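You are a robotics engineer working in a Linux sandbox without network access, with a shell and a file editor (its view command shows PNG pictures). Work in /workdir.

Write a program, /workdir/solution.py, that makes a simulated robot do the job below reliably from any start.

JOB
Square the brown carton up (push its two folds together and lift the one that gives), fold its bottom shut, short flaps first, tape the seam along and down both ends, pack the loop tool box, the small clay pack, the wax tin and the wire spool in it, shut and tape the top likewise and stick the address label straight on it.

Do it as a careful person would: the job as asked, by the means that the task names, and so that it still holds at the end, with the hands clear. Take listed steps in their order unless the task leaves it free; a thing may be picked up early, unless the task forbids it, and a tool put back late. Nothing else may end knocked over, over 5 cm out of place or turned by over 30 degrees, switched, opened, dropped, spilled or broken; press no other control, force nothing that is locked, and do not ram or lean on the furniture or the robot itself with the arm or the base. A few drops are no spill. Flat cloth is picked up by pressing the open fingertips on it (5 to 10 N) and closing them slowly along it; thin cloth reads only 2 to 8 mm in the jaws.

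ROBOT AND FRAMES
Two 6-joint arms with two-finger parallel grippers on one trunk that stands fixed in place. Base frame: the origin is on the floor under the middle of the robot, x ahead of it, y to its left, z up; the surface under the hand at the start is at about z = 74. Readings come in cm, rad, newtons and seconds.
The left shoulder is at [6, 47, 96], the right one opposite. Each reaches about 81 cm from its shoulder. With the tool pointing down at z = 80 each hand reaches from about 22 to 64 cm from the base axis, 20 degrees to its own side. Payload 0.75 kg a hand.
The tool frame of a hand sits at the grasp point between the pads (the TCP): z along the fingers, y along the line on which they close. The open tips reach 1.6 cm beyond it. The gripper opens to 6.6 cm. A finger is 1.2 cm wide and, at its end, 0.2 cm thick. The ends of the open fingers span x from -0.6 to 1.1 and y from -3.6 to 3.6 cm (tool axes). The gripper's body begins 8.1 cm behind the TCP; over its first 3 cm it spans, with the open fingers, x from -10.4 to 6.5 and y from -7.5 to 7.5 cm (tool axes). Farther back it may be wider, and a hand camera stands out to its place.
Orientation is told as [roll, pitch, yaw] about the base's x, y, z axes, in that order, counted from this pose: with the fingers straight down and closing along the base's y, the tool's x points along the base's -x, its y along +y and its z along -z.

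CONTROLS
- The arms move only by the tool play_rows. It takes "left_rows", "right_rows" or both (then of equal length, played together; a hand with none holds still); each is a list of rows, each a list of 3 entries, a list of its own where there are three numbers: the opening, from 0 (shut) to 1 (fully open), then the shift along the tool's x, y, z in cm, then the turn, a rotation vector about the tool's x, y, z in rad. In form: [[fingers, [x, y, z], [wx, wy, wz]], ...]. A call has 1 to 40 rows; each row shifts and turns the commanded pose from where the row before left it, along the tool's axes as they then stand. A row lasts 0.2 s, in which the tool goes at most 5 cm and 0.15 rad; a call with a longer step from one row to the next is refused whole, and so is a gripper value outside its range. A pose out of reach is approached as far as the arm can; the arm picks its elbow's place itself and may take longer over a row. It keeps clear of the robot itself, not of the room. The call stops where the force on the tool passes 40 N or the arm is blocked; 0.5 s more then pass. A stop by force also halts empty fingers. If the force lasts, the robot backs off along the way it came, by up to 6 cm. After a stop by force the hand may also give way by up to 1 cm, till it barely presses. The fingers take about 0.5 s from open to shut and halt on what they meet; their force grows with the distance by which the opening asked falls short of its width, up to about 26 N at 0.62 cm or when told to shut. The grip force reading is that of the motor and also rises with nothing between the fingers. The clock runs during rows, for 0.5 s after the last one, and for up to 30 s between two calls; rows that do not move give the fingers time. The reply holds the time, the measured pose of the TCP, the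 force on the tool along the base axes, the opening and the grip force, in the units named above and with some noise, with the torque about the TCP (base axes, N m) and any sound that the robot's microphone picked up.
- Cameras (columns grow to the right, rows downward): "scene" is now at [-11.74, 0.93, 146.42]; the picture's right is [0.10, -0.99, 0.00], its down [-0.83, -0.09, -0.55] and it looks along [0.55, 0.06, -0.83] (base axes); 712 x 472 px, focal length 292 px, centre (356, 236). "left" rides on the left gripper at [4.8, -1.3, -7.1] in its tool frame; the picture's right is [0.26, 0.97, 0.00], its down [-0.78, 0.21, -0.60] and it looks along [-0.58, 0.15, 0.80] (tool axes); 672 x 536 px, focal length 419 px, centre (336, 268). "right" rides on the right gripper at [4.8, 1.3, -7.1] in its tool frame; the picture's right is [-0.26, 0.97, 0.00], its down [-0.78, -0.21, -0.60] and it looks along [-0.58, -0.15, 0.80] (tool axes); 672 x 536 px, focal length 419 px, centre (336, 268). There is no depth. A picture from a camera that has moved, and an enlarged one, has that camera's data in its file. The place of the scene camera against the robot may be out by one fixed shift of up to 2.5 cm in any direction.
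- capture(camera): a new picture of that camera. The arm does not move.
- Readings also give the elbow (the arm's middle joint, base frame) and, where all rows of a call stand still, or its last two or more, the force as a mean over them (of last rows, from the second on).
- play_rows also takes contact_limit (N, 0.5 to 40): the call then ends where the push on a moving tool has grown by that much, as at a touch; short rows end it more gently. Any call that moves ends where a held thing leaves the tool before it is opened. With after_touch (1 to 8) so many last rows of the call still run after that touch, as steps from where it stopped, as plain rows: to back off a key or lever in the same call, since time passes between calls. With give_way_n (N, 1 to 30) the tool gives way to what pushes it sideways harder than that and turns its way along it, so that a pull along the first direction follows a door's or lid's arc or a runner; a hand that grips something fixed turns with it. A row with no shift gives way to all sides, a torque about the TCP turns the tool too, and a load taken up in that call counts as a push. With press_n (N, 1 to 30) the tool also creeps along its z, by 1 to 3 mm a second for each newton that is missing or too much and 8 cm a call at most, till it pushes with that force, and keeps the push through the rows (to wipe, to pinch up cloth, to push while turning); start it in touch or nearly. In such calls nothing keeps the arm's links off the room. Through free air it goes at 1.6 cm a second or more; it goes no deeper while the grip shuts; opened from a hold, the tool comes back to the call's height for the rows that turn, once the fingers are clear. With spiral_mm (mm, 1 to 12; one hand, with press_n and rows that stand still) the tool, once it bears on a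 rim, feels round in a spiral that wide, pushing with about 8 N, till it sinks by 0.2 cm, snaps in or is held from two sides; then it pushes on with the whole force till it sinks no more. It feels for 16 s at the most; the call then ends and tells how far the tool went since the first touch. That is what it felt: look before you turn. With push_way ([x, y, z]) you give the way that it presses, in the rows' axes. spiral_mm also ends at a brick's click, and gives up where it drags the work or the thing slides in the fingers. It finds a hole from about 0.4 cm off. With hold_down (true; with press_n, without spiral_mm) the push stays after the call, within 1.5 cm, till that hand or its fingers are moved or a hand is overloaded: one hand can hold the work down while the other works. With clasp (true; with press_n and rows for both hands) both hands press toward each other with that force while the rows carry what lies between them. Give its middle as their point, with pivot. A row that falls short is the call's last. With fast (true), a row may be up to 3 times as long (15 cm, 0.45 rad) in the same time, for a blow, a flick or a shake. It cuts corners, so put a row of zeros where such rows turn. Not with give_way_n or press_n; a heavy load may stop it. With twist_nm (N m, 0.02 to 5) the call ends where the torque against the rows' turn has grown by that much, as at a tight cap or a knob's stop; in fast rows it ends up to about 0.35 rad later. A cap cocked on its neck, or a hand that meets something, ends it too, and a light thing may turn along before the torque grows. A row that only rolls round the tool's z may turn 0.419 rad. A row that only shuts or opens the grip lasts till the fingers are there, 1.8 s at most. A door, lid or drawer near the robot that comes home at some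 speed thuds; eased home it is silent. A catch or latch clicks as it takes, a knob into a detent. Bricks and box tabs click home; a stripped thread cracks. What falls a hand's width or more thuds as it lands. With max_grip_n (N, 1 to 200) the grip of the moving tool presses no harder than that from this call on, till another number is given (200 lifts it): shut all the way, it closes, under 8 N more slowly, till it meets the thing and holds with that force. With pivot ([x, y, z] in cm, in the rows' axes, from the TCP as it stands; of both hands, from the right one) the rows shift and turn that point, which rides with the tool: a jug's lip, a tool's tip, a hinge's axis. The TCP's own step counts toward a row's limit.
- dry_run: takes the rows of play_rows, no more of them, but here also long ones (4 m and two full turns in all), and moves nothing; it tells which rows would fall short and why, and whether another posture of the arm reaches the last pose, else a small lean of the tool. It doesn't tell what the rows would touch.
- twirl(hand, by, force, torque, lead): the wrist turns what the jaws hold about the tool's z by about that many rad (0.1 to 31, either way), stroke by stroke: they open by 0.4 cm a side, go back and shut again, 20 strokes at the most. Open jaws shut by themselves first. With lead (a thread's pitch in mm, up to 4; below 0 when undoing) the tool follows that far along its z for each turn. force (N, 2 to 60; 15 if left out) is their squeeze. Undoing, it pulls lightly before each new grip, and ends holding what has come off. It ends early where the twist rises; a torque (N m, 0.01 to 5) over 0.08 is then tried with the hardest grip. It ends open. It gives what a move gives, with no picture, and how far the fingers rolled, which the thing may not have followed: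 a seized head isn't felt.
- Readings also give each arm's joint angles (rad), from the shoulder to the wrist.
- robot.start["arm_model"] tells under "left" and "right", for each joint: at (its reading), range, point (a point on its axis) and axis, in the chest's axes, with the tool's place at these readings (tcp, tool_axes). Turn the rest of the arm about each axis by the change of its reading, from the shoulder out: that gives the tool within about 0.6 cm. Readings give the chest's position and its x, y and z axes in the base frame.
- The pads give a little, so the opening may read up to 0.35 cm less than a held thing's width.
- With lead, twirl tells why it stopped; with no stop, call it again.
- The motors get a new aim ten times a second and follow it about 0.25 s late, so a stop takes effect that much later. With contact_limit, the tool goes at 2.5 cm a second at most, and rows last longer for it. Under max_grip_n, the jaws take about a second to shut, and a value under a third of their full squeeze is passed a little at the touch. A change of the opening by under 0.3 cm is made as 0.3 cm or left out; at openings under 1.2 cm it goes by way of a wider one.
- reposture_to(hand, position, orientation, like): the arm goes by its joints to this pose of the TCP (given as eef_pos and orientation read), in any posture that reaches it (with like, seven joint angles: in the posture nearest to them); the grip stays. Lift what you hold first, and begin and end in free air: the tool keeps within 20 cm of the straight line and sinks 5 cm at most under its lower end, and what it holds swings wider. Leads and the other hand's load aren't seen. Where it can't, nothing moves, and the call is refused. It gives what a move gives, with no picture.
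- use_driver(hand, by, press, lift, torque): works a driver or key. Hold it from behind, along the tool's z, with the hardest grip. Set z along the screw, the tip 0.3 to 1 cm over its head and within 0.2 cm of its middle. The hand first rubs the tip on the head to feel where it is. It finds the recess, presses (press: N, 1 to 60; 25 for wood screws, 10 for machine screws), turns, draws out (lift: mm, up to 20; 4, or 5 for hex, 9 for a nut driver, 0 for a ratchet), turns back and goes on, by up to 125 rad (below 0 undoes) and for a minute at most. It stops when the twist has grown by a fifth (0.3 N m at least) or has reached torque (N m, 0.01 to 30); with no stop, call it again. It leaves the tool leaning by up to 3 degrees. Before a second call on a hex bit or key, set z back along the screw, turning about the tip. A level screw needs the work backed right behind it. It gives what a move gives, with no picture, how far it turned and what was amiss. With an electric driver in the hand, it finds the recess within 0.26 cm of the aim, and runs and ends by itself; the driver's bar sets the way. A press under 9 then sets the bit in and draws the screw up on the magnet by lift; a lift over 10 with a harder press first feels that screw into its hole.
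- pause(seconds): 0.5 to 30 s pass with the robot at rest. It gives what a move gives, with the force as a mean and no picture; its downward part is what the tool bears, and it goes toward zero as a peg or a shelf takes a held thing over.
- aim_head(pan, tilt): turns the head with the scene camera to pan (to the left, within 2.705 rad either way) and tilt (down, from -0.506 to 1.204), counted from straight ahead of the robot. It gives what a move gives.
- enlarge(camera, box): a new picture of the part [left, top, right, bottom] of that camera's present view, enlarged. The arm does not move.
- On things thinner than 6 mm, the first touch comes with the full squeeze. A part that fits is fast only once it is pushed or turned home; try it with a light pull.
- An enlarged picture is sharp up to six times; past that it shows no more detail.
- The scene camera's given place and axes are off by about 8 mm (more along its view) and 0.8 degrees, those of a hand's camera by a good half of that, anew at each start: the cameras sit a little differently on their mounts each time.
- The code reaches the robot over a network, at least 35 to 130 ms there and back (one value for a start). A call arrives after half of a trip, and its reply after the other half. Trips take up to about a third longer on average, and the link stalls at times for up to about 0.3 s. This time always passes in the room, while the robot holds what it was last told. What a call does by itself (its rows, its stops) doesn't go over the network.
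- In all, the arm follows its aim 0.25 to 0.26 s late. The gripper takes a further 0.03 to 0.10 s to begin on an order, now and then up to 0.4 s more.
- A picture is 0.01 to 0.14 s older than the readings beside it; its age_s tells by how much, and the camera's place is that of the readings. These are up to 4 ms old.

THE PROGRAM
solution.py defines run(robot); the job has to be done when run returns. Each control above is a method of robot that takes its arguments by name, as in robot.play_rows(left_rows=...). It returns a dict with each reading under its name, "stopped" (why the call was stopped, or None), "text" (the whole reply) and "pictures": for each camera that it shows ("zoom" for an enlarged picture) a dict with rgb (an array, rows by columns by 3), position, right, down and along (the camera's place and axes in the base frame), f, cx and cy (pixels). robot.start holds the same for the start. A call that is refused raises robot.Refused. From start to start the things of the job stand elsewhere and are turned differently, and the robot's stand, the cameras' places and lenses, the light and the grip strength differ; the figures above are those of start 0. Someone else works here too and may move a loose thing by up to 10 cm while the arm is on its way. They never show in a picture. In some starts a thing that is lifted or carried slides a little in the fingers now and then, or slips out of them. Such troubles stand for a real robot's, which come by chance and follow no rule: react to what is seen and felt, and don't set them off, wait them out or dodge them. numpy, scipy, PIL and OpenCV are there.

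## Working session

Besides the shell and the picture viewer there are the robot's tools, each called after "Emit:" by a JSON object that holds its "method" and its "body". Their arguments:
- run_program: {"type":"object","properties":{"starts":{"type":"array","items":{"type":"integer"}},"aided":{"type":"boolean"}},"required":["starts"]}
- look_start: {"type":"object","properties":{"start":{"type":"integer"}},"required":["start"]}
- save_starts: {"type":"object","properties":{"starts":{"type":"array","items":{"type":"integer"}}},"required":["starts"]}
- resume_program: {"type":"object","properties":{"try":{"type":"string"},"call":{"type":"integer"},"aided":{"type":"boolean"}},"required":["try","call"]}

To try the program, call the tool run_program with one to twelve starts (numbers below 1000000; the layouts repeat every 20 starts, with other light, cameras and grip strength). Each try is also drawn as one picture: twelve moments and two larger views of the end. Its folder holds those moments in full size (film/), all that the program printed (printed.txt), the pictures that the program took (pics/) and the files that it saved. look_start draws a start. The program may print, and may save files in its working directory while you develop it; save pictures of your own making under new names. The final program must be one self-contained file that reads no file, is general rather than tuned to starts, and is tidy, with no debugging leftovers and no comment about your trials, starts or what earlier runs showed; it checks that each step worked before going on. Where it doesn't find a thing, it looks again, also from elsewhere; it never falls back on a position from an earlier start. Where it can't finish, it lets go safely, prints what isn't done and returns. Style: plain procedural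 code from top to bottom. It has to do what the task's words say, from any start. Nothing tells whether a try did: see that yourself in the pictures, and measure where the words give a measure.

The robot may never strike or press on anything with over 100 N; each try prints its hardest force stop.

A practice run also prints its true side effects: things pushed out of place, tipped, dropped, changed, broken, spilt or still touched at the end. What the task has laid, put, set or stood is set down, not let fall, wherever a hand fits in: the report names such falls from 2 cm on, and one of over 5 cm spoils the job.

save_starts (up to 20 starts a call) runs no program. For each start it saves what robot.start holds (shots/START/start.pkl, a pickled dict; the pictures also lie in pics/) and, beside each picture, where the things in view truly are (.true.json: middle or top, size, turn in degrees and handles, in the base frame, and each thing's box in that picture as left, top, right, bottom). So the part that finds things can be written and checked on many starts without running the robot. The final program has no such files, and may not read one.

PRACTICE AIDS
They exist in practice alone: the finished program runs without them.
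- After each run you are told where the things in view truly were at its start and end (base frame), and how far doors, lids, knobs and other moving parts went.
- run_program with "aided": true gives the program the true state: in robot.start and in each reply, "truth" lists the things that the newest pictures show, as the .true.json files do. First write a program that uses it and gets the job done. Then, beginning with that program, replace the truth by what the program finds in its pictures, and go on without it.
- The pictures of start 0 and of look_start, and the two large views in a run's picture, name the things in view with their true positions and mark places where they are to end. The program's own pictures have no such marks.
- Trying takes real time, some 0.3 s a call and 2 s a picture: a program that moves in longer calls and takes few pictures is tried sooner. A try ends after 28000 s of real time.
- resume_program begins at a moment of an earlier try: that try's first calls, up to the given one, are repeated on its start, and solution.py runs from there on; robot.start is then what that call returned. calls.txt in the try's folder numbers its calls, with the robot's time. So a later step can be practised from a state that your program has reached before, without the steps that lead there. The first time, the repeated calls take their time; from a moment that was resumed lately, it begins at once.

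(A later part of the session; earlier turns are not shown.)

```bash
cd /workdir && cat dev/job.py
```

```text
from vision import *

SIDE = {'left': 1, 'right': -1}
OTHER = {'left': 'right', 'right': 'left'}
LEFT = vec(0, 1, 0)
HALF_LENGTH, HALF_WIDTH = 11.15, 7.65


def at(point, R, *opening):
    """The pose that puts the fingertips at a point."""
    return (point - R @ TIP, R, *opening)


def leaning(toward, degrees, x):
    """The tool pointing down, with its wrist leant toward a side."""
    c, s = cos_sin(degrees)
    return axes(-s * np.asarray(toward) - c * UP, x=x)


def approach(robot, hand, p, R, opening=None, by=None):
    """Comes to a pose from a point a little off it, from behind and above if none is given."""
    if opening is not None:
        S[hand]['grip'] = opening
    swing(robot, hand, p + (3 * UP - 5 * R[:, 2] if by is None else by), R)
    move(robot, hand, p, step=1.5)
    settle(robot, hand)


def withdraw(robot, hand, back=6, up=3):
    shift(robot, hand, up * UP - back * S[hand]['aim'][1][:, 2])


def park(robot, *hands):
    for hand in hands:
        swing(robot, hand, PARK[hand], DOWN)


def on_long_flap(hand, box, along, angle, tilt=None, gap=0):
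    """The pose with the jaws astride a long flap: the near one for the left hand, the far one for the right.

    Angles count inward from upright; with a gap, the inner finger lies on the flap."""
    (c, u, w), k = box, SIDE[hand]
    flap, tool = (np.array(cos_sin(a)) @ [UP, k * w] for a in (angle, angle if tilt is None else tilt))
    R = axes(-np.array(cos_sin(30 if hand == 'left' else 48)) @ [tool, k * u], x=u)
    point = c - k * HALF_WIDTH * w + along * k * u + (4.5 + 0.3 * gap) * flap
    return at(point - gap / 2 * R[:, 1] * np.sign(k * w @ R[:, 1]), R, gap / 6.6)


def pinch_long_flap(robot, hand, box, along, angle):
    p, R, _ = on_long_flap(hand, box, along, angle)
    approach(robot, hand, p, R, 0.6, -8 * R[:, 2])
    grip(robot, hand, 0, 4)


def let_go(robot, hand):
    grip(robot, hand, 0.5, 3)
    withdraw(robot, hand, 7, 1)


def carry_box(robot, hand, box, goal):
    """Takes the light carton, held by a flap, to another place."""
    p, R = S[hand]['aim']
    angle = np.degrees(np.arctan2(np.cross(box[1], goal[1])[2], box[1] @ goal[1]))
    play(robot, {hand: [(box[0] + t * (goal[0] - box[0]) + rz(t * angle) @ (p - box[0]) + min(1, 5 * t, 5 - 5 * t) * 0.8 * UP,
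                         rz(t * angle) @ R) for t in np.linspace(0, 1, 16)[1:]]})
    settle(robot, hand)


def through(keys, count=5):
    """Points on the straight lines from key to key."""
    return [point for a, b in zip(keys, keys[1:]) for point in np.linspace(a, b, count + 1)[1:]]


def between(box, goal, t):
    u = unit(box[1] + t * (goal[1] - box[1]))
    return box[0] + t * (goal[0] - box[0]), u, np.cross(u, UP)


def bend_long_flaps(robot, box, goal, along, start, angle):
    """Bends the two pinched long flaps alike, taking the carton to its goal meanwhile, and eases them back."""
    keys = [(start, start, 0)] + ([(angle, angle, 0)] if angle > -30 else [(-28, -28, 0), (-30, -28, 3.5), (angle, -28, 3.5)])
    play(robot, {hand: [on_long_flap(hand, between(box, goal, min(1, k / 10)), along, *key)
                        for k, key in enumerate(through(keys, 12))] for hand in HANDS})
    DEBUG(robot, 'bent', *HANDS)
    note(robot.pause(seconds=4))
    keys = [keys[-1], (0.45 * angle, 0.45 * angle, keys[-1][2])]
    play(robot, {hand: [on_long_flap(hand, goal, along, *key) for key in through(keys, 8)] for hand in HANDS})


def over_short_hinge(hand, box, inward, height, lean, gap):
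    """The pose that puts the inner fingertip at a place measured from the hinge of the hand's short flap."""
    (c, u, w), k = box, SIDE[hand]
    R = leaning(k * u, lean, k * w)
    point = c + k * (HALF_LENGTH - inward) * u + (height - 0.4) * UP - (3.2 if hand == 'left' else 5) * w
    return at(point + gap / 2 * R[:, 1] * np.sign(k * u @ R[:, 1]), R, gap / 6.6)


def fold_short_flap(robot, hand, box):
    """Pushes a short flap in next to the near wall, then nips it against its wall so that it will stay level."""
    keys = [(-2.4, 5.8, 25, 6.6), (0, 5.9, 25, 6.6), (3.5, 5, 25, 6.6), (5.4, 2.9, 18, 6.6), (5.5, -0.9, 14, 6.6),
            (4.7, -2.1, 14, 5.8), (3.2, -2.8, 14, 4.2), (1.3, -2.8, 14, 1.35)]
    approach(robot, hand, *over_short_hinge(hand, box, *keys[0]), 6 * UP + SIDE[hand] * box[1])
    for i, j in ((0, 2), (2, 4), (4, 6), (6, 7)):
        play(robot, {hand: [over_short_hinge(hand, box, *key) for key in through(keys[i:j + 1])]})
        DEBUG(robot, j, hand)


def release_short_flaps(robot, box):
    note(robot.pause(seconds=10))
    keys = [(1.3, -2.8, 14, 1.35), (3, -2, 14, 4.2), (3, 2, 14, 4.6), (1, 9, 14, 4.6)]
    play(robot, {hand: [over_short_hinge(hand, box, *key) for key in through(keys)] for hand in HANDS})


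def press_long_flaps(robot, box):
    """Pushes both half-shut long flaps down at once, so that the carton stays where it is."""
    c, u, w = box

    def arc(hand, angle):
        k, (cos, sin) = SIDE[hand], cos_sin(angle)
        r = np.interp(angle, [0, 90], [6.2, 5.2])
        point = c + k * (HALF_WIDTH - r * sin + cos) * w + (r * cos + 0.3 * sin) * UP
        return at(point, leaning(k * LEFT, 45, vec(-1, 0, 0)))
    for hand in HANDS:
        approach(robot, hand, *arc(hand, 8), 0, 6 * UP + 3 * SIDE[hand] * w)
    for lo, hi in ((8, 45), (45, 70), (70, 104)):
        play(robot, {hand: [arc(hand, a) for a in np.linspace(lo, hi, 9)[1:]] for hand in HANDS})
        DEBUG(robot, hi, *HANDS)
    note(robot.pause(seconds=6))
    play(robot, {hand: [arc(hand, a) for a in np.linspace(100, 30, 9)] for hand in HANDS})
    for hand in HANDS:
        withdraw(robot, hand, 5, 4)


def hold_seam(robot, box):
    """Holds both long flaps down with the open left hand, one finger on each."""
    c, u, w = box
    R = leaning(u, 45, -u)
    path = [at(c + 6 * u + (5.3 * cos + 0.6) * UP, R, min(1, (HALF_WIDTH - 5.3 * sin - 0.2) / 3.3))
            for cos, sin in map(cos_sin, np.linspace(40, 90, 10))]
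    approach(robot, 'left', *path[0], 3 * UP)
    play(robot, {'left': [(*point, -k * 0.8 * UP) for k, point in enumerate(path)]})
    press(robot, 'left', -HOLD * UP)


HOLD = 18
ROLLER, ROLL, GUN_LOAD = vec(-17.8, -3.17, 0.8), vec(-7.8, 2.8, -0.7), (3.8, vec(-8.5, 1.4, -0.4))


def gun_facing(yaw, pitch, lean):
    c, s = cos_sin(lean)
    return rz(yaw) @ ry(pitch) @ axes([1, 0, 0], x=[0, s, c])


def gun_rising(handle, yaw):
    """The way from the gun lying on its side to the gun standing on its nose, the table bearing it all the while."""
    path = []
    for turned, pitch, lean, dx, dy in through([(-90, 90, -90, 0, 0), (-63, 50, -75, 4, -1), (-40, 20, -42, 9, -1)], 10):
        R = gun_facing(yaw + turned, pitch, lean)
        z, p = R[2], handle + rz(yaw - 5) @ vec(dx, dy, 0)
        flat = vec(z[0], z[1], 0) / (np.hypot(z[0], z[1]) + 0.02)
        p[2] = TABLE + 0.2 - min((c - r * flat - 2.7 * np.sign(z[2]) * UP) @ z for c, r in ((ROLLER - 1.5 * UP, 1.9), (ROLL, 5.3)))
        path.append((p, R))
    return path


def take_gun(robot, handle, yaw):
    approach(robot, 'right', handle + 4 * UP, rz(yaw) @ DOWN, 0.8, 8 * UP)
    move(robot, 'right', handle, step=1)
    grip(robot, 'right', 0, 4)
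    play(robot, {'right': gun_rising(handle, yaw)})
    S['right'].update(load=GUN_LOAD, contact=ROLLER)
    move(robot, 'right', S['right']['aim'][0] + vec(-3, 0, 14), gun_facing(-25, 5, -15))


def return_gun(robot, handle, yaw):
    path = gun_rising(handle, yaw)[::-1] + [(handle, rz(yaw) @ DOWN)]
    move(robot, 'right', path[0][0] + vec(-3, 0, 14), gun_facing(-25, 5, -15))
    move(robot, 'right', *path[0])
    S['right'].update(load=None, contact=TIP)
    play(robot, {'right': path})
    grip(robot, 'right', 0.8, 3)
    shift(robot, 'right', 12 * UP)


def roller_pose(box, along, height, lean, facing=0, push=0, twist=0):
    """The pose that puts the gun's roller on a place of the seam, measured from its right end.

    Facing tells the surface there: -90 on the right wall, 0 on top and 90 on the left wall.
    Twist is the angle by which the hand is turned ahead of the gun."""
    c, u, w = box
    R, normal = axes(w, x=np.array(cos_sin(lean)) @ [UP, u]) @ ry(-4), np.array(cos_sin(facing)) @ [UP, u]
    return c + (along - SEAM / 2) * u + (height + 0.2) * UP + 1.25 * normal - R @ ROLLER, R @ rz(twist), 0, -push * normal


def pried():
    """The angle by which the gun's handle has levered the jaws open."""
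    return np.clip(35 * (width('right') - S['handle'] - 0.03), 0, 25)


def roll_on(robot, box, keys):
    """Leads the roller through keys, offset along the surface by what the soft arm has been straying."""
    normal = np.array(cos_sin(keys[-1][3])) @ [UP, box[1]]
    S['drift'] -= normal * (normal @ S['drift'])
    play(robot, {'right': [(p + S['drift'], *rest) for p, *rest in (roller_pose(box, *key) for key in keys)]})


def roll(robot, box, keys):
    """Rolls the gun from key to key in short pieces, steering by the readings."""
    for a, b in zip(keys, keys[1:]):
        pieces = int(np.ceil((np.abs(np.subtract(b, a)) / vec(2.5, 2, 12, 45, 20)).max()))
        for part in np.split(np.array(through([a, b], 5 * pieces)), pieces):
            roll_on(robot, box, [(*key, pried()) for key in part])
            (p, R), (q, Q) = roller_pose(box, *part[-1])[:2], pose('right')
            S['drift'] = np.clip(S['drift'] + 0.7 * (p + R @ ROLLER - q - Q @ rz(-pried()) @ ROLLER), -2.5, 2.5)
            DEBUG(robot, part[-1].round(1), 'right', quiet=True)
        DEBUG(robot, b)


SEAM = 22.7


def hold_far_flap(robot, box):
    """Bears on the carton with the left hand, beside the gun's way."""
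    c, u, w = box
    side = unit(w + u)
    R = leaning(side, 58, side)
    approach(robot, 'left', *at(c + 5.5 * w + 7.5 * u + 1.8 * UP, R), 0.25, 7 * UP + 3 * u)
    shift(robot, 'left', -1.0 * UP, step=0.5)
    press(robot, 'left', -12 * UP)


def tape_first_half(robot, box):
    """Lays tape up the right wall and onto the seam, while the left hand holds the flaps."""
    move(robot, 'right', *roller_pose(box, -2, -5.5, -32, -90)[:2])
    settle(robot, 'right')
    S.update(drift=np.zeros(3), handle=width('right'))
    S['right']['trim'] = np.zeros(6)
    roll(robot, box, [(-2, -5.5, -32, -90, 0), (-1, -4.5, -32, -90, 0), (-0.3, -4.5, -32, -90, 0)])
    keys = [(-0.3, -4.5, -32, -90, 0, 0), (0, -4.2, -32, -90, 6, 7), (0, -2.1, -32, -90, 6, 11), (0, 0, -32, -90, 6, 15),
            (0, 3, -32, -90, 3, 15)]
    roll_on(robot, box, through(keys, 4))
    DEBUG(robot, 'wall', quiet=True)
    roll(robot, box, [(0, 1.5, -32, 0, 0), (1.5, 1.5, -20, 0, 0), (1.5, 0, -15, 0, 14), (4, 0, 5, 0, 14), (9, 0, 10, 0, 14)])


def tape_second_half(robot, box):
    """Lays tape along the rest of the seam and down the left wall, and tips the gun back onto its blade."""
    roll(robot, box, [(9, 0, 10, 0, 14), (20, 0, 15, 0, 14), (SEAM - 0.3, 0, 22, 0, 14), (SEAM + 0.3, 0, 42, 45, 5), (SEAM, -0.5, 50, 90, 2)])
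    keys = [(SEAM, -0.5, 50, 90, 2, 0), (SEAM, -1, 51, 90, 5, -5), (SEAM, -3, 52, 90, 5, -9), (SEAM, -5.2, 52, 90, 5, -13)]
    roll_on(robot, box, through(keys, 5))
    DEBUG(robot, 'wall', quiet=True)
    roll_on(robot, box, through([keys[-1], (SEAM + 0.3, -5.2, 32, 90, 2, -11)], 6))
    DEBUG(robot, 'cut', quiet=True)
    keys = [(SEAM + 0.3, -5.2, 32, 90, 2, -11), (SEAM + 1.5, -5, 15, 90, 0, -6), (SEAM + 2.5, -3, 5, 90, 0, 0), (SEAM + 3, 7, 0, 90, 0, 0),
            (SEAM / 2, 8, 0, 90, 0, 0), (0, 8, 0, 90, 0, 0), (-9, 7, -15, 90, 0, 0)]
    roll_on(robot, box, through(keys, 5))


def quarter_turn(robot, place, u, start):
    """Clasps the carton by its ends and rolls it toward the robot by a right angle, close above the table.

    Start tells how far it has been rolled from standing on its top flaps. The right fingertips turn it, the left are a pivot."""
    w = np.cross(u, UP)
    depth, tilt = (4.5, -0.1) if start == 0 else (7.6, 0.1)

    def clasp(hand, angle, gap, push, lift=0):
        k, (cos, sin) = SIDE[hand], cos_sin(start + angle)
        opening, side = sin * w - cos * UP, cos * w + sin * UP
        middle = vec(*place[:2], TABLE + 8.7 * abs(cos) + 7.85 * sin + lift) + (depth - 8.7) * opening + 2.8 * side
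        R = leaning(u, 48, -u) if hand == 'left' else axes(u - tilt * opening, x=-opening)
        return *at(middle + k * (SEAM / 2 + gap + 0.55 * (k > 0)) * u, R), k < 0, -k * push * u

    for hand in HANDS:
        approach(robot, hand, *clasp(hand, 0, 2, 0)[:3], 8 * UP + SIDE[hand] * u)
    for keys, count in (([(0, 2, 0, 0), (0, -0.2, 0, 0), (0, -0.2, 11, 0)], 6), ([(0, -0.2, 11, 0), (10, -0.2, 11, 1), (45, -0.2, 11, 1)], 7),
                        ([(45, -0.2, 11, 1), (80, -0.2, 11, 1), (90, -0.2, 11, 0)], 7), ([(90, -0.2, 11, 0), (90, 0, 0, 0), (90, 2, 0, 0)], 5)):
        log_ease = [ease(hand, [clasp(hand, *key) for key in through(keys, count)]) for hand in HANDS]
        play(robot, {hand: [clasp(hand, *key) for key in through(keys, count)] for hand in HANDS})
        DEBUG(robot, (keys[-1][0], np.round(log_ease, 2).tolist()), *HANDS)
    play(robot, {hand: line(S[hand]['aim'], (S[hand]['aim'][0] + 8 * UP, S[hand]['aim'][1])) for hand in HANDS})


SIZES = {'loop tool box': (13, 3.8, 2.4), 'clay pack': (9, 4.5, 3.2), 'wax tin': (5.1, 5.1, 2.6), 'wire spool': (4.8, 4.8, 3.4)}
PACKING = {'loop tool box': (3.2, 0, 14), 'clay pack': (-3.2, 0, -14), 'wire spool': (3.2, 2.6, 10), 'wax tin': (-3.2, 3.3, -10)}
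BODY = (((-2.5, 2.5), (-7.5, 7.5), (-11, -7.8)), ((-10.4, -2), (-2.3, 2.3), (-13, -7.5)), ((2, 6.5), (-3, 3), (-11, -7.3)),
        ((-2.5, 2.5), (-3, 3), (-20, -11)))


def hull(opening):
    """Points all over the hand, in the tool's frame."""
    body = [np.stack(np.meshgrid(*[np.linspace(a, b, 2 + int((b - a) / 2.5)) for a, b in part]), -1).reshape(-1, 3) for part in BODY]
    fingers = [(0.25 + x * (0.85 + 0.05 * k), side * (3.3 * opening + y * (0.3 + 0.2 * k)), 1.56 - k)
               for k in range(9) for x in (-1, 0, 1) for side in (-1, 1) for y in (0, 1)]
    return np.vstack([*body, fingers])


def clearance(points, things):
    """How far points keep from things, each given as (x, y, yaw, half length, half width, rounding, top)."""
    least = 99
    for x, y, yaw, a, b, r, top in things:
        local = np.abs((points - vec(x, y, 0)) @ rz(yaw))[:, :2] - vec(a - r, b - r)
        beside = np.linalg.norm(np.maximum(local, 0), axis=1) + np.minimum(local.max(1), 0) - r
        least = min(least, np.maximum(beside, points[:, 2] - top).min())
    return least


def in_hand(name):
    """The tool's pose on a thing, in the frame of the middle of its underside."""
    R = leaning(vec(1, 0, 0), 16, vec(1, 0, 0))
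    return at(vec(-0.3, 0, 0.9), R)


def best_grasp(hand, name, place, obstacles):
    length, wide, _ = SIZES[name]
    opening, (offset, facing), choices = min(1, (wide + 2) / 6.6), in_hand(name), []
    for yaw in place[2] + np.arange(0, 360, 180 if length > wide else 15):
        p, R = vec(*place[:2], TABLE) + rz(yaw) @ offset, rz(yaw) @ facing
        room = clearance(p + hull(opening) @ R.T, obstacles)
        reach = ease(hand, [(p, R), (p + 8 * UP, R)])
        choices.append((min(room, 1.5) + 5 * min(reach, 0.2) + 0.1 * reach, p, R, opening))
    return max(choices, key=lambda choice: choice[0])


def pick(robot, hand, name, place, obstacles):
    score, p, R, opening = best_grasp(hand, name, place, obstacles)
    approach(robot, hand, p + 3 * UP, R, opening, 9 * UP)
    move(robot, hand, p, step=0.7)
    grip(robot, hand, 0, 7, max_grip_n=12)
    DEBUG(robot, (name, round(score, 2)), hand)
    shift(robot, hand, 9 * UP)


def put_in(robot, name, box):
    (c, u, w), (aside, level, tilt), (offset, facing) = box, PACKING[name], in_hand(name)

    def holding(along, height, share):
        R = turn(-np.radians(tilt * share) * u) @ axes(UP, x=u)
        floor = TABLE + 0.9 + level + share * SIZES[name][1] / 2 * abs(cos_sin(tilt)[1])
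        return vec(*c[:2], floor + height * (17.5 - level)) + along * u + aside * share * w + R @ offset, R @ facing

    swing(robot, 'left', *holding(20, 1, 0))
    path = [holding(*key) for key in through([(20, 1, 0), (10, 1, 0), (3, 1, 0), (0.5, 0.6, 0.3), (0, 0.35, 0.9), (0, 0.12, 1)], 4)]
    play(robot, {'left': path})
    settle(robot, 'left')
    DEBUG(robot, ('over', round(ease('left', path), 2)), 'left')
    move(robot, 'left', *holding(0, 0, 1), step=0.5)
    DEBUG(robot, 'down', 'left')
    grip(robot, 'left', (SIZES[name][1] + 1.2) / 6.6, 4, max_grip_n=200)
    withdraw(robot, 'left', 3, 0)
    play(robot, {'left': path[-6:3:-1]})


LABEL = (11.4, 7.6)


def on_label(point, yaw, pitch, skew=0):
    """The pose with the jaws flat on a point of the label, which runs on toward yaw and down by pitch."""
    return at(point, rz(yaw) @ ry(pitch) @ rz(skew) @ axes([1, 0, 0], y=-UP))


def take_label(robot, middle, yaw):
    d = rz(yaw) @ vec(1, 0, 0)
    point = middle - (LABEL[0] / 2 - 1.2) * d
    rebend(robot, 'left', *on_label(point - 6 * d + 14 * UP, yaw, 14), -1)
    approach(robot, 'left', *on_label(point - 3 * d + 0.5 * UP, yaw, 14), 0.35, 4 * UP - d)
    DEBUG(robot, 'before', 'left')
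    move(robot, 'left', *on_label(point, yaw, 14), step=0.5)
    settle(robot, 'left')
    DEBUG(robot, 'at', 'left')
    grip(robot, 'left', 0, 4)
    DEBUG(robot, 'shut', 'left')
    for k in (1, 2, 3):
        move(robot, 'left', point + k * (0.6 * d + 2.2 * UP) - S['left']['aim'][1] @ TIP, step=0.4)
        DEBUG(robot, k, 'left')
    shift(robot, 'left', 5 * UP, step=0.7)
    DEBUG(robot, 'off', 'left')


def stick_label(robot, box):
    """Lays the label on the near flap, along the seam, pins it, lets it go and wipes it down."""
    c, u, w = box
    yaw, middle = np.degrees(np.arctan2(-u[1], -u[0])), c - 3.1 * w + 0.2 * UP

    def holding(along, height, pitch, aside=0):
        return on_label(middle + along * u + aside * w + height * UP, yaw, pitch)

    def wiping(along, height, gap, push):
        return *at(middle + along * u + height * UP, leaning(-u, 35, u)), gap / 6.6, -push * UP

    swing(robot, 'left', *holding(10, 10, 8))
    move(robot, 'left', *holding(3.4, 6, 8))
    settle(robot, 'left')
    play(robot, {'left': [holding(*key) for key in through([(3.4, 6, 8), (3.4, 3.6, 8), (3.9, 2.2, 12), (4.2, 1.3, 16)], 6)]})
    approach(robot, 'right', *wiping(-4.2, 1.5, 0, 0)[:3], 7 * UP - 2 * u)
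    play(robot, {'right': [wiping(*key) for key in through([(-4.2, 1.5, 0, 0), (-4.2, 0.3, 0, 0), (-4.2, 0.3, 0, 7)])]})
    DEBUG(robot, 'pinned', *HANDS)
    play(robot, {'left': [(*holding(*key), 0.2) for key in through([(4.2, 1.9, 16), (4.2, 1.9, 16), (7.5, 2.2, 16), (11, 6, 25)], 6)]})
    DEBUG(robot, 'out', 'left')
    play(robot, {'left': [(*holding(*key), 0) for key in through([(11, 6, 25, 0), (8.5, 3, 35, 7), (8.5, 0.4, 35, 7)], 6)]})
    press(robot, 'left', -14 * UP)
    DEBUG(robot, 'held', 'left')
    keys = [(-4.2, 0.3, 0, 7), (-4.2, 0.3, 0, 0)]
    for along in (-1.5, 1.5):
        keys += [(along - 1.5, 2, 0, 0), (along, 1.2, 0, 0), (along, 0.3, 0, 4), (along, 0.3, 0, 0)]
    for gap in (0, 4.6):
        keys += [(keys[-1][0], 2.5, 0, 0), (5, 2.5, gap, 0), (5, 0.3, gap, 0), (5, 0.3, gap, 7)]
        keys += [(along, 0.3, gap, 7) for along in (2, -1.5, -5)] + [(-5, 0.3, gap, 0)]
    for k in range(0, len(keys) - 1, 4):
        play(robot, {'right': [wiping(*key) for key in through(keys[k:k + 5])]})
        DEBUG(robot, k, 'right')
    withdraw(robot, 'right', 6, 5)
    press(robot, 'left', 0 * UP)
    withdraw(robot, 'left', 8, 10)
    rebend(robot, 'left', PARK['left'], DOWN, 1)


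def DEBUG(robot, *a, **k): pass
```

```bash
cd /workdir && cat solution.py && cat dev/exp_close.py && cat runs/022_start6/solution.py
```

```text
import sys; sys.path.insert(0,'/workdir/dev')
from dbg import *
import job; from job import *
G=vec(1.0,.3,0); V=vec(34,-7,84)
def DEBUG(robot,tag,*hands,quiet=False):
    if quiet:
        c,u,w=S['true']; p,R=pose('right'); O=c-11.35*u+.2*UP; r=p+R@rz(-pried()*S.get('sg',1))@ROLLER-O
        take(robot,'scene'); g=TT['red tape gun']; C,Hd=np.array(g['centre'])+G,np.array(g['handles'][0])+G
        d=R.T@(Hd-C); ang=np.degrees(np.arctan2(d[1],d[0])-np.arctan2(-1.85,9.29)); tl=np.degrees(np.arcsin(-d[2]/9.29)); Rg=R@ry(tl)@rz(ang); t=C+Rg@vec(-14.03,-5.0,0)-O
        log(np.round(tag,1) if not isinstance(tag,str) else tag,'at',vec(r@u,r@w,r[2]).round(1),'true',vec(t@u,t@w,t[2]).round(1),'lean',round(np.degrees(np.arctan2(Rg[:,0]@u,Rg[2,0]))),'pry',round(-ang),round(pried()),'tl',round(tl,1),'w:C,H,p',vec((C-O)@w,(Hd-O)@w,(p-O)@w).round(1),'er',(np.degrees(rotvec(R@S['right']['aim'][1].T))@np.c_[u,w,UP]).round(1),); return
    if hands: st(tag,*hands)
    if S.get('pics'): snap(robot,str(tag).replace(' ',''),V,19)
    if S.get('pics'): angles(tag)
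job.DEBUG=DEBUG
def hinge(name): t=TT['brown carton '+name]; return np.array(t['pivot'])+G
def frame(robot,end='bottom'):
    take(robot,'scene')
    b,f=hinge(f'back {end} flap'),hinge(f'front {end} flap'); ax=np.array(TT[f'brown carton back {end} flap']['axis'])
    u=unit(ax*[1,1,0]*np.sign(ax[1])); w=np.cross(u,UP); c=min(b,f,key=lambda p:p@w)+7.65*w; c[2]=91.2 if end=='bottom' else 84.1; log('frame',c,np.degrees(np.arctan2(-u[0],u[1]))); return c,u,w
def stand(robot): pass
def place(robot):
    let_go(robot,'right'); park(robot,'right')
    box=frame(robot); u=rz(11)@LEFT; goal=vec(33.5,-9.5,box[0][2]),u,np.cross(u,UP)
    pinch_long_flap(robot,'left',box,4.5,0); carry_box(robot,'left',box,goal); DEBUG(robot,'placed','left')
def flare(robot):
    box=frame(robot); S['pics']=1; pinch_long_flap(robot,'right',box,4.5,0); bend_long_flaps(robot,box,box,4.5,0,-28); let_go(robot,'right'); DEBUG(robot,'flared'); S['pics']=0
def shortr(robot):
    fold_short_flap(robot,'right',frame(robot))
def shortl(robot):
    let_go(robot,'left'); box=frame(robot)
    fold_short_flap(robot,'left',box); release_short_flaps(robot,box); DEBUG(robot,'rest')
def station(z): u=rz(11)@LEFT; return vec(33.5,-9.5,z),u,np.cross(u,UP)
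def bend(robot):
    box=frame(robot); S['pics']=0
    for h in HANDS: log(h,ease(h,[on_long_flap(h,box,6.5,a) for a in range(-28,52,4)])); pinch_long_flap(robot,h,box,6.5,-11)
    bend_long_flaps(robot,box,station(box[0][2]),6.5,-11,50)
    for h in HANDS: let_go(robot,h)
    DEBUG(robot,'rest')
def longs(robot):
    take(robot,'scene'); assert min(TT[f'brown carton {k} bottom flap']['now'] for k in ('left','right'))>80
    press_long_flaps(robot,frame(robot)); park(robot,'right'); hold_seam(robot,frame(robot)); DEBUG(robot,'held','left')
def gun(robot):
    assert min(TT[f'brown carton {k} bottom flap']['now'] for k in ('front','back'))>85
    take_gun(robot,vec(40.8,-45.15,76.3),5); box=S['box']=frame(robot); S['pics']=1
    move(robot,'right',*roller_pose(box,-2,-5.5,-32,-90)[:2]); settle(robot,'right'); DEBUG(robot,'ready','right'); log(S['right']['trim'])
P=14
def Q(robot,tag): DEBUG(robot,tag,quiet=True); DEBUG(robot,tag)
def tape1(robot):
    S['pics']=0
    S['drift']=np.zeros(3); S['right']['trim']*=0; S['handle']=width('right'); box=S['box']
    roll(robot,box,[(-2,-5.5,-32,-90,0),(-1,-4.5,-32,-90,0),(-.3,-4.5,-32,-90,0)])
    roll_on(robot,box,through([(-.3,-4.5,-32,-90,0,0),(0,-4.2,-32,-90,6,7)],4)+through([(0,-4.2,-32,-90,6,7),(0,0,-32,-90,6,15)],9)+through([(0,0,-32,-90,6,15),(0,3,-32,-90,3,15)],5)); Q(robot,'wall')
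    roll(robot,box,[(0,1.5,-32,0,0),(1.5,1.5,-20,0,0),(1.5,0,-15,0,P),(4,0,5,0,P),(9,0,10,0,P)])
def side(robot):
    assert abs(TT['brown carton inside']['top'][1]+10.2)<1
    box=S['box']; press(robot,'left',0*UP); shift(robot,'left',9*UP+5*box[1]); hold_far_flap(robot,box); DEBUG(robot,'side','left')
def tape2(robot):
    box=S['box']; L=46
    roll(robot,box,[(9,0,10,0,P),(20,0,15,0,P),(SEAM-.3,0,22,0,P),(SEAM+.3,0,40,45,5),(SEAM,-.5,L,90,2)]); S['sg']=-1
    roll_on(robot,box,through([(SEAM,-.5,L,90,2,pried()),(SEAM,-1,L,90,5,-5)],4)+through([(SEAM,-1,L,90,5,-5),(SEAM,-5.5,L,90,5,-13)],10)); Q(robot,'wall')
def cut(robot):
    S['pics']=1
    box=S['box']
    keys=[(SEAM,-5.5,46,90,5,-13),(SEAM,-5.5,35,90,5,-13),(SEAM,-5.5,25,90,5,-13),(SEAM+1.5,-5,15,90,0,-6),(SEAM+2.5,-3,5,90,0,0),(SEAM+3,2,0,90,0,0),(SEAM+3,7,0,90,0,0)]
    for a,b in zip(keys,keys[1:]):
        roll_on(robot,box,through([a,b],5)); Q(robot,b[:3])
def view(robot,hand,P,sight,d,tag):
    best=None
    for a in range(0,360,15):
        R=axes(sight,x=[.3,1,.1])@rz(a)@FACING[hand].T; p=P-unit(sight)*d-R@LENS[hand]; s=slack(ik(hand,p,R))-.3*abs(ik(hand,p,R)[3])+.02*p[2]
        if best is None or s>best[0]: best=(s,p,R)
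    swing(robot,hand,*best[1:]); robot.pause(seconds=.5); snap(robot,tag,cam=hand); park(robot,hand)
def ends(robot,end='bottom'):
    c,u,w=frame(robot,end)
    view(robot,'right',c-11*u-2*UP,u-.8*UP+.2*w,28,'rend'); view(robot,'left',c+11*u-2*UP,-u-.8*UP+.2*w,28,'lend')
def back(robot):
    box=S['box']; S['sg']=1; S['pics']=1
    for k in ((12,7,0),(0,7,0),(-8,6,-15)):
        assert not move(robot,'right',*roller_pose(box,*k)[:2]); Q(robot,k)
    press(robot,'left',0*UP); shift(robot,'left',8*UP+box[2]); park(robot,'left'); S['pics']=0
    return_gun(robot,vec(40.8,-45.15,76.3),5); park(robot,'right'); take(robot,'scene'); log(TT['red tape gun']); ends(robot)
def flip(robot):
    S['pics']=1; c,u,w=frame(robot)
    quarter_turn(robot,c,u,0); quarter_turn(robot,c,u,90); park(robot,*HANDS); DEBUG(robot,'up'); log(frame(robot,'top')); log([(k[13:],t.get('pivot')) for k,t in T.items() if 'pivot' in t])
def top(robot):
    take(robot,'scene'); t=TT['brown carton']; u=rz(t['yaw']+90)@LEFT; w=np.cross(u,UP); c=np.array(t['centre'])+G-7.65*w; c[2]=83.8; log('top',c,t['yaw']+90); return c,u,w
def flare2(robot):
    box=top(robot); S['pics']=0; u=rz(11)@LEFT; goal=vec(33.5,-6.5,83.8),u,np.cross(u,UP)
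    for h in HANDS: pinch_long_flap(robot,h,box,4.5,0)
    S['pics']=1; bend_long_flaps(robot,box,goal,4.5,0,-55)
    for h in HANDS: let_go(robot,h)
    park(robot,*HANDS); DEBUG(robot,'flared')
NAMES={'loop tool box':'loop tool box','clay pack':'small clay pack','wire spool':'wire spool','wax tin':'wax tin'}
def pack(robot):
    for name in PACKING:
        box=top(robot); pl={n:vec(*(np.array(TT[k]['centre'])+G)[:2],TT[k]['yaw']) for n,k in NAMES.items()}
        obs=[(*pl[n],SIZES[n][0]/2,SIZES[n][1]/2,0,74+SIZES[n][2]) for n in pl if n!=name]+[(42,47.8,0,5.7,5.7,5.7,84.6),(*box[0][:2],101,11.5,11,0,91.5),(57,20.4,7,6,6,0,81.6)]
        S['pics']=0; pick(robot,'left',name,pl[name],obs); S['pics']=1; put_in(robot,name,box); park(robot,'left'); DEBUG(robot,'in'); log([(n,T[k]['centre'],T[k]['yaw']) for n,k in NAMES.items() if k in T])
def now(robot,*names): take(robot,'scene'); return [TT[f'brown carton {k} flap']['now'] for k in names]
def shorts2(robot):
    S['pics']=0; box=top(robot); pinch_long_flap(robot,'left',box,4.5,-19); fold_short_flap(robot,'right',box); S['pics']=1; DEBUG(robot,'r'); S['pics']=0
    let_go(robot,'left'); box=top(robot); fold_short_flap(robot,'left',box); release_short_flaps(robot,box); S['pics']=1; DEBUG(robot,'rest')
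def bend2(robot):
    assert min(now(robot,'left top','right top'))>80
    box=top(robot); S['pics']=0
    for h in HANDS: pinch_long_flap(robot,h,box,6.5,-20)
    bend_long_flaps(robot,box,station(83.8),6.5,-20,50)
    for h in HANDS: let_go(robot,h)
    S['pics']=1; DEBUG(robot,'rest')
def longs2(robot):
    assert min(now(robot,'front top','back top'))>10
    S['pics']=0; press_long_flaps(robot,top(robot)); park(robot,'right'); S['pics']=1; DEBUG(robot,'pressed'); hold_seam(robot,top(robot)); DEBUG(robot,'held','left')
def gun2(robot):
    assert min(now(robot,'front top','back top'))>85
    S['pics']=0; take(robot,'scene'); g=TT['red tape gun']; take_gun(robot,np.array(g['centre'])+G+rz(g['yaw'])@vec(-3.77,-1.83,-.6),g['yaw']); S['box']=top(robot)
def tape3(robot):
    S['sg']=1; c,u,w=S['box']; S['true']=c-.25*u-.03*w,u,w; box=S['box']=S['true']; S['pics']=0; tape_first_half(robot,box); S['pics']=0
    press(robot,'left',0*UP); shift(robot,'left',9*UP+5*box[1]); hold_far_flap(robot,box)
def tape4(robot):
    box=S['box']; tape_second_half(robot,box); S['pics']=1; DEBUG(robot,'cut'); S['pics']=0
    press(robot,'left',0*UP); shift(robot,'left',8*UP+box[2]); park(robot,'left')
    return_gun(robot,vec(40.8,-45.15,76.3),5); park(robot,'right'); c,u,w=top(robot); log(TT['red tape gun'])
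    view(robot,'left',c+11*u-2*UP,-u-.8*UP+.2*w,28,'lend')
def LDEBUG(robot,tag,*hands):
    st(tag,*hands); snap(robot,f'{tag}s',vec(31,-10,85),9); t=T.get('address label'); c,u,w=S['box']; log(t and [((np.array(t['centre'])+G-c)@np.c_[u,w,UP]).round(1)]+[t[k] for k in ('yaw','tilt','foot_top_z')])
def label1(robot):
    take(robot,'scene'); t=TT['address label']; job.DEBUG=LDEBUG
    take_label(robot,np.array(t['centre'])+G,t['yaw']+90)
def label2(robot):
    job.DEBUG=LDEBUG; c,u,w=top(robot); S['box']=c-.25*u,u,w; stick_label(robot,S['box']); park(robot,'right'); LDEBUG(robot,'end')
def label3(robot):
    job.DEBUG=LDEBUG; rub_label(robot,S['box'])
def run(robot): drive(robot,[stand,place,flare,shortr,shortl,bend,longs,gun,tape1,side,tape2,cut,back,flip,flare2,pack,shorts2,bend2,longs2,gun2,tape3,tape4,label1,label2])
import sys; sys.path.insert(0,'/workdir/dev')
from dbg import *
def at(t,R): return np.asarray(t,float)-R@TIP
def lean(d,a,x): return axes(np.sin(np.radians(a))*np.asarray(d)-np.cos(np.radians(a))*UP,x=x)
G=vec(1.0,.3,0)
def calib(robot): pass
def drag(robot): pass
def sq1(robot): pass
def sq2(robot): pass
def sq3(robot):
    e,n=S['e'],S['n']
    H=np.array(T['brown carton']['centre'])+G+11*e; a0=T['brown carton left wall']['now']
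    R=lean(-e,8,e)
    def arc(a,dz):
        c,s=cos_sin(a); return at(H+(15*c-3)*e+(15*s+.45+dz)*UP,R),R
    S['right']['grip']=.75
    swing(robot,'right',*arc(a0,6)); move(robot,'right',*arc(a0,1)); settle(robot,'right'); move(robot,'right',*arc(a0,-.3),step=.3); st('on','right'); take(robot,'scene'); angles('on')
    for lo,hi in ((a0,90),(90,110),(110,130),(130,147),(147,120),(120,92)):
        play(robot,{'right':[arc(a,np.interp(a,[100,130],[-.3,0]) if hi>lo else .1) for a in np.linspace(lo,hi,7)[1:]]}); st(hi,'right'); take(robot,'scene'); angles(hi)
    shift(robot,'right',6*UP); swing(robot,'right',PARK['right'],DOWN); snap(robot,'rest',H-11*e+5*UP,25); angles('rest')
def hinge(name): t=TT['brown carton '+name]; return np.array(t['pivot'])+G
def about(P,a,pose):
    Q=turn(a); return P+Q@(pose[0]-P),Q@pose[1]
V=vec(36,-12,90)
def frame():
    b,f=hinge('back bottom flap'),hinge('front bottom flap'); ax=np.array(TT['brown carton back bottom flap']['axis'])
    u=unit(ax*[1,1,0]*np.sign(ax[1])); return (b+f)/2,u,np.cross(u,UP)
def stand(robot):
    swing(robot,'left',PARK['left'],DOWN)
    t=TT['brown carton back bottom flap']; e=S['e']; n=S['n']
    B=turn(-e*np.radians(15))
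    P=np.array(t['pivot'])+G-B@n*5.6+1.5*e
    R=B@axes(rz(10)@n,x=e)
    grip(robot,'right',.9)
    yaw=-75-np.degrees(np.arctan2(e[1],e[0])); goal=vec(37,-13,99)+rz(15)@vec(7.5,-1.5,0)
    def path(s):
        Q=rz(yaw*s)@turn(-e*np.radians(75)*s); return P+(goal-P)*s+9*np.sin(np.pi*s**.7)*UP,Q@R
    ok=ease('right',[path(s) for s in np.linspace(0,1,25)]); log(ok,[ik('right',*path(s)) for s in (0,.5,1)]); assert ok>0
    swing(robot,'right',P-7*R[:,2]+8*UP,R); move(robot,'right',P-7*R[:,2])
    move(robot,'right',P,step=1); settle(robot,'right'); grip(robot,'right',0,4)
    play(robot,{'right':[path(s) for s in np.linspace(0,1,25)[1:]]})
    shift(robot,'right',-2.2*UP,step=.5); st('down','right')
    snap(robot,'down',V,24); angles('down'); log(frame())
def sweep(robot,hand,Hh,d,keys,tag,R0=None):
    def arc(a,r,l):
        c,s=cos_sin(a); R=lean(d,l,d) if R0 is None else R0; return at(Hh+(r*s-.7*c)*d+(r*c+.6*s)*UP,R),R
    p,R=arc(*keys[0]); log('slack',[slack(ik(hand,*arc(*k))).round(2) for k in keys],ik(hand,p,R))
    swing(robot,hand,p+4*UP-5*R[:,2],R); move(robot,hand,p,R); settle(robot,hand)
    for a,b in zip(keys,keys[1:]):
        play(robot,{hand:[arc(*k) for k in np.linspace(a,b,int(abs(a[0]-b[0])/6)+2)[1:]]}); st(b,hand); snap(robot,f'{tag}{b[0]}',V,22); angles(b[0])
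SK=[(-15,5.8,30),(30,5.6,30),(80,4,5),(105,3,0),(130,3,0),(90,3,0)]
def short1(robot):
    c,u,v=frame(); S['left']['grip']=.9
    sweep(robot,'left',c+11*u+1.8*v-.4*UP,-u,SK,'l')
    shift(robot,'left',5*UP); shift(robot,'left',8*u); snap(robot,'rest',V,22); angles('rest')
def pinch(robot,hand,P,R):
    S[hand]['grip']=.5; log('pinch',ik(hand,P,R))
    swing(robot,hand,P-6*R[:,2]+2*UP,R); move(robot,hand,P,R,step=1); settle(robot,hand); grip(robot,hand,0,4); st('pinch',hand)
def let_go(robot,hand):
    grip(robot,hand,.5,3); shift(robot,hand,-6*S[hand]['aim'][1][:,2]+2*UP)
def short2(robot):
    c,u,v=frame()
    pinch(robot,'left',c-7.65*v+6*u+5.8*UP,lean(-u,40,-u))
    let_go(robot,'right'); S['right']['grip']=.9
    sweep(robot,'right',c-11*u-1.8*v-.4*UP,u,SK,'r')
    shift(robot,'right',5*UP); shift(robot,'right',-8*u); snap(robot,'rest',V,22); angles('rest')
def crease(robot,name,d,yaw):
    Hh=hinge(name); R=lean(d,0,rz(yaw)@d); S['right']['grip']=0
    def arc(a,r=3.6):
        c,s=cos_sin(a); return at(Hh+(r*s-.5*c)*d+(r*c+.3*s)*UP,R),R
    p,_=arc(45); swing(robot,'right',p+7*UP,R); move(robot,'right',p); settle(robot,'right')
    for lo,hi in ((45,110),(110,130),(130,145),(145,160)):
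        play(robot,{'right':[arc(a) for a in np.linspace(lo,hi,8)[1:]]}); st(hi,'right'); take(robot,'scene'); angles(hi)
    snap(robot,'deep',V,22); robot.pause(seconds=10)
    play(robot,{'right':[arc(a) for a in np.linspace(160,60,25)[1:]]}); shift(robot,'right',9*UP); snap(robot,'rest',V,22); angles('rest')
def over(robot):
    c,u,v=frame()
    crease(robot,'right bottom flap',u,-45)
    let_go(robot,'left'); swing(robot,'left',PARK['left'],DOWN); take(robot,'scene'); c,u,v=frame()
    crease(robot,'left bottom flap',-u,45)
def long1(robot):
    take(robot,'scene'); c,u,v=frame()
    def arc(h,a,r):
        k=SIGN[h]; d=-k*v; R=lean(k*u,45,d); cs,sn=cos_sin(a)
        return at(c-7.65*d-k*.6*u+(r*sn-1.0*cs)*d+(r*cs+.3*sn)*UP,R),R
    for h in HANDS[::-1]:
        S[h]['grip']=0; p,R=arc(h,-12,5.8); log(h,ik(h,p,R),ik(h,*arc(h,90,5.5)))
        swing(robot,h,p+6*UP-2*R[:,2],R); move(robot,h,p)
    settle(robot,*HANDS)
    for lo,hi in ((-12,20),(20,45),(45,70),(70,90),(90,103)):
        play(robot,{h:[arc(h,a,np.interp(a,[0,90],[5.8,5.2])) for a in np.linspace(lo,hi,7)[1:]] for h in HANDS}); st(hi); snap(robot,'both',V,22); angles(hi)
    robot.pause(seconds=6)
    play(robot,{h:[arc(h,a,5.4) for a in np.linspace(100,30,9)] for h in HANDS})
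    shift(robot,'right',6*UP-4*u); swing(robot,'right',PARK['right'],DOWN)
    shift(robot,'left',6*UP+4*u); snap(robot,'rest',V,22); angles('rest')
def hold(robot):
    c,u,v=frame(); R=lean(-u,45,-u); S['left']['grip']=1
    def P(a): 
        cs,sn=cos_sin(a); return at(c+7.5*u+(5.3*cs+.3)*UP,R),R,min(1,2*(7.65-5.3*sn-.2)/6.6)
    swing(robot,'left',*P(0)[:2]); settle(robot,'left')
    play(robot,{'left':[P(a) for a in np.linspace(40,100,10)]}); st('held','left'); snap(robot,'held',V,22); angles('held')
def run(robot): drive(robot,[calib,drag,sq1,sq2,sq3,stand,short1,short2,over,long1,hold])
import sys; sys.path.insert(0,'/workdir/dev')
from dbg import *
def at(t,R): return np.asarray(t,float)-R@TIP
def flat_place(robot,guess):
    shot=close_up(robot,vec(guess[0],guess[1],75),23); keep(shot,f'{robot.n:04d}_flat'); x=spot_flat(shot,guess,40,40)
    for reach in (12,6,3):
        uv,nn,f=find_edges(shot,redness(shot),*flat_model(x),reach)
        x=least_squares(lambda x:((project(shot,flat_model(x)[0])-uv)*nn).sum(1)[f],x,loss='cauchy',f_scale=1).x
    return x
def calib(robot):
    S['flat']=calibrate(robot); log(S['flat'],S['fit'])
def drag(robot):
    f=S['flat']; R=axes([0,.2,-1],x=[-1,0,0]); P=vec(f[0],f[1]-2,75.2)
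    swing(robot,'right',at(P+[0,0,12],R),R); move(robot,'right',at(P+[0,0,2],R)); st('pre','right'); settle(robot,'right'); st('pre','right')
    for z in (1,.5,0,-.5,-1):
        move(robot,'right',at(P+[0,0,z],R)); st(f'z{z}','right')
    shift(robot,'right',[-8,5,0],step=1); st('dragged','right')
    shift(robot,'right',[0,0,12]); swing(robot,'right',PARK['right'],DOWN)
    S['flat']=flat_place(robot,f); log(S['flat']); angles('')
def lean(d,a,x): return axes(np.sin(np.radians(a))*np.asarray(d)-np.cos(np.radians(a))*UP,x=x)
def sq1(robot):
    f=S['flat']; Q=rz(f[2]); e=Q[:,0]; n=Q[:,1]; C=vec(f[0],f[1],TABLE); L=C-18.5*e; H=C+3.5*e
    RL=lean(e,20,e); RR=lean(-e,4,e)
    for h,P,R in (('left',L-1.3*e+.2*UP,RL),('right',C+20*e,RR)):
        S[h]['grip']=.75
        swing(robot,h,at(P+5*UP,R),R); move(robot,h,at(P+1.2*UP,R)); settle(robot,h); move(robot,h,at(P-.25*UP,R),step=.5)
    shift(robot,'left',1.2*e,step=.5)
    def arc(a): 
        d=np.interp(a,[2,10,30,60],[2.6,2.9,1.2,.5]); c,s=cos_sin(a); return at(H+(15*c+.6-d)*e+(15*s-np.interp(a,[2,30,60],[.6,.6,1.5]))*UP,RR),RR
    def stop(a):
        R=lean(e,np.interp(a,[25,50],[20,38]),e); return at(L-np.interp(a,[25,50],[.1,.5])*e+np.interp(a,[25,50],[0,.2])*UP,R),R
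    move(robot,'right',*arc(2),step=.7)
    for a0,a1 in ((2,10),(10,25),(25,50),(50,70),(70,80),(80,90),(90,100)):
        A=np.linspace(a0,a1,7)[1:]
        play(robot,{'right':[arc(a) for a in A],**({'left':[stop(a) for a in A]} if a0==25 else {})})
        st(a1); snap(robot,f'a{a1}',C+5*UP,22); angles(a1)
    S.update(C=C,e=e,n=n,L=L,H=H)
def sq2(robot):
    C,e=S['C'],S['e']
    for k in range(3):
        shift(robot,'right',3*e-1*UP); note(robot.pause(seconds=1)); snap(robot,f'rel',C+5*UP,22); angles('rel')
def run(robot): drive(robot,[calib,drag,sq1,sq2])
```

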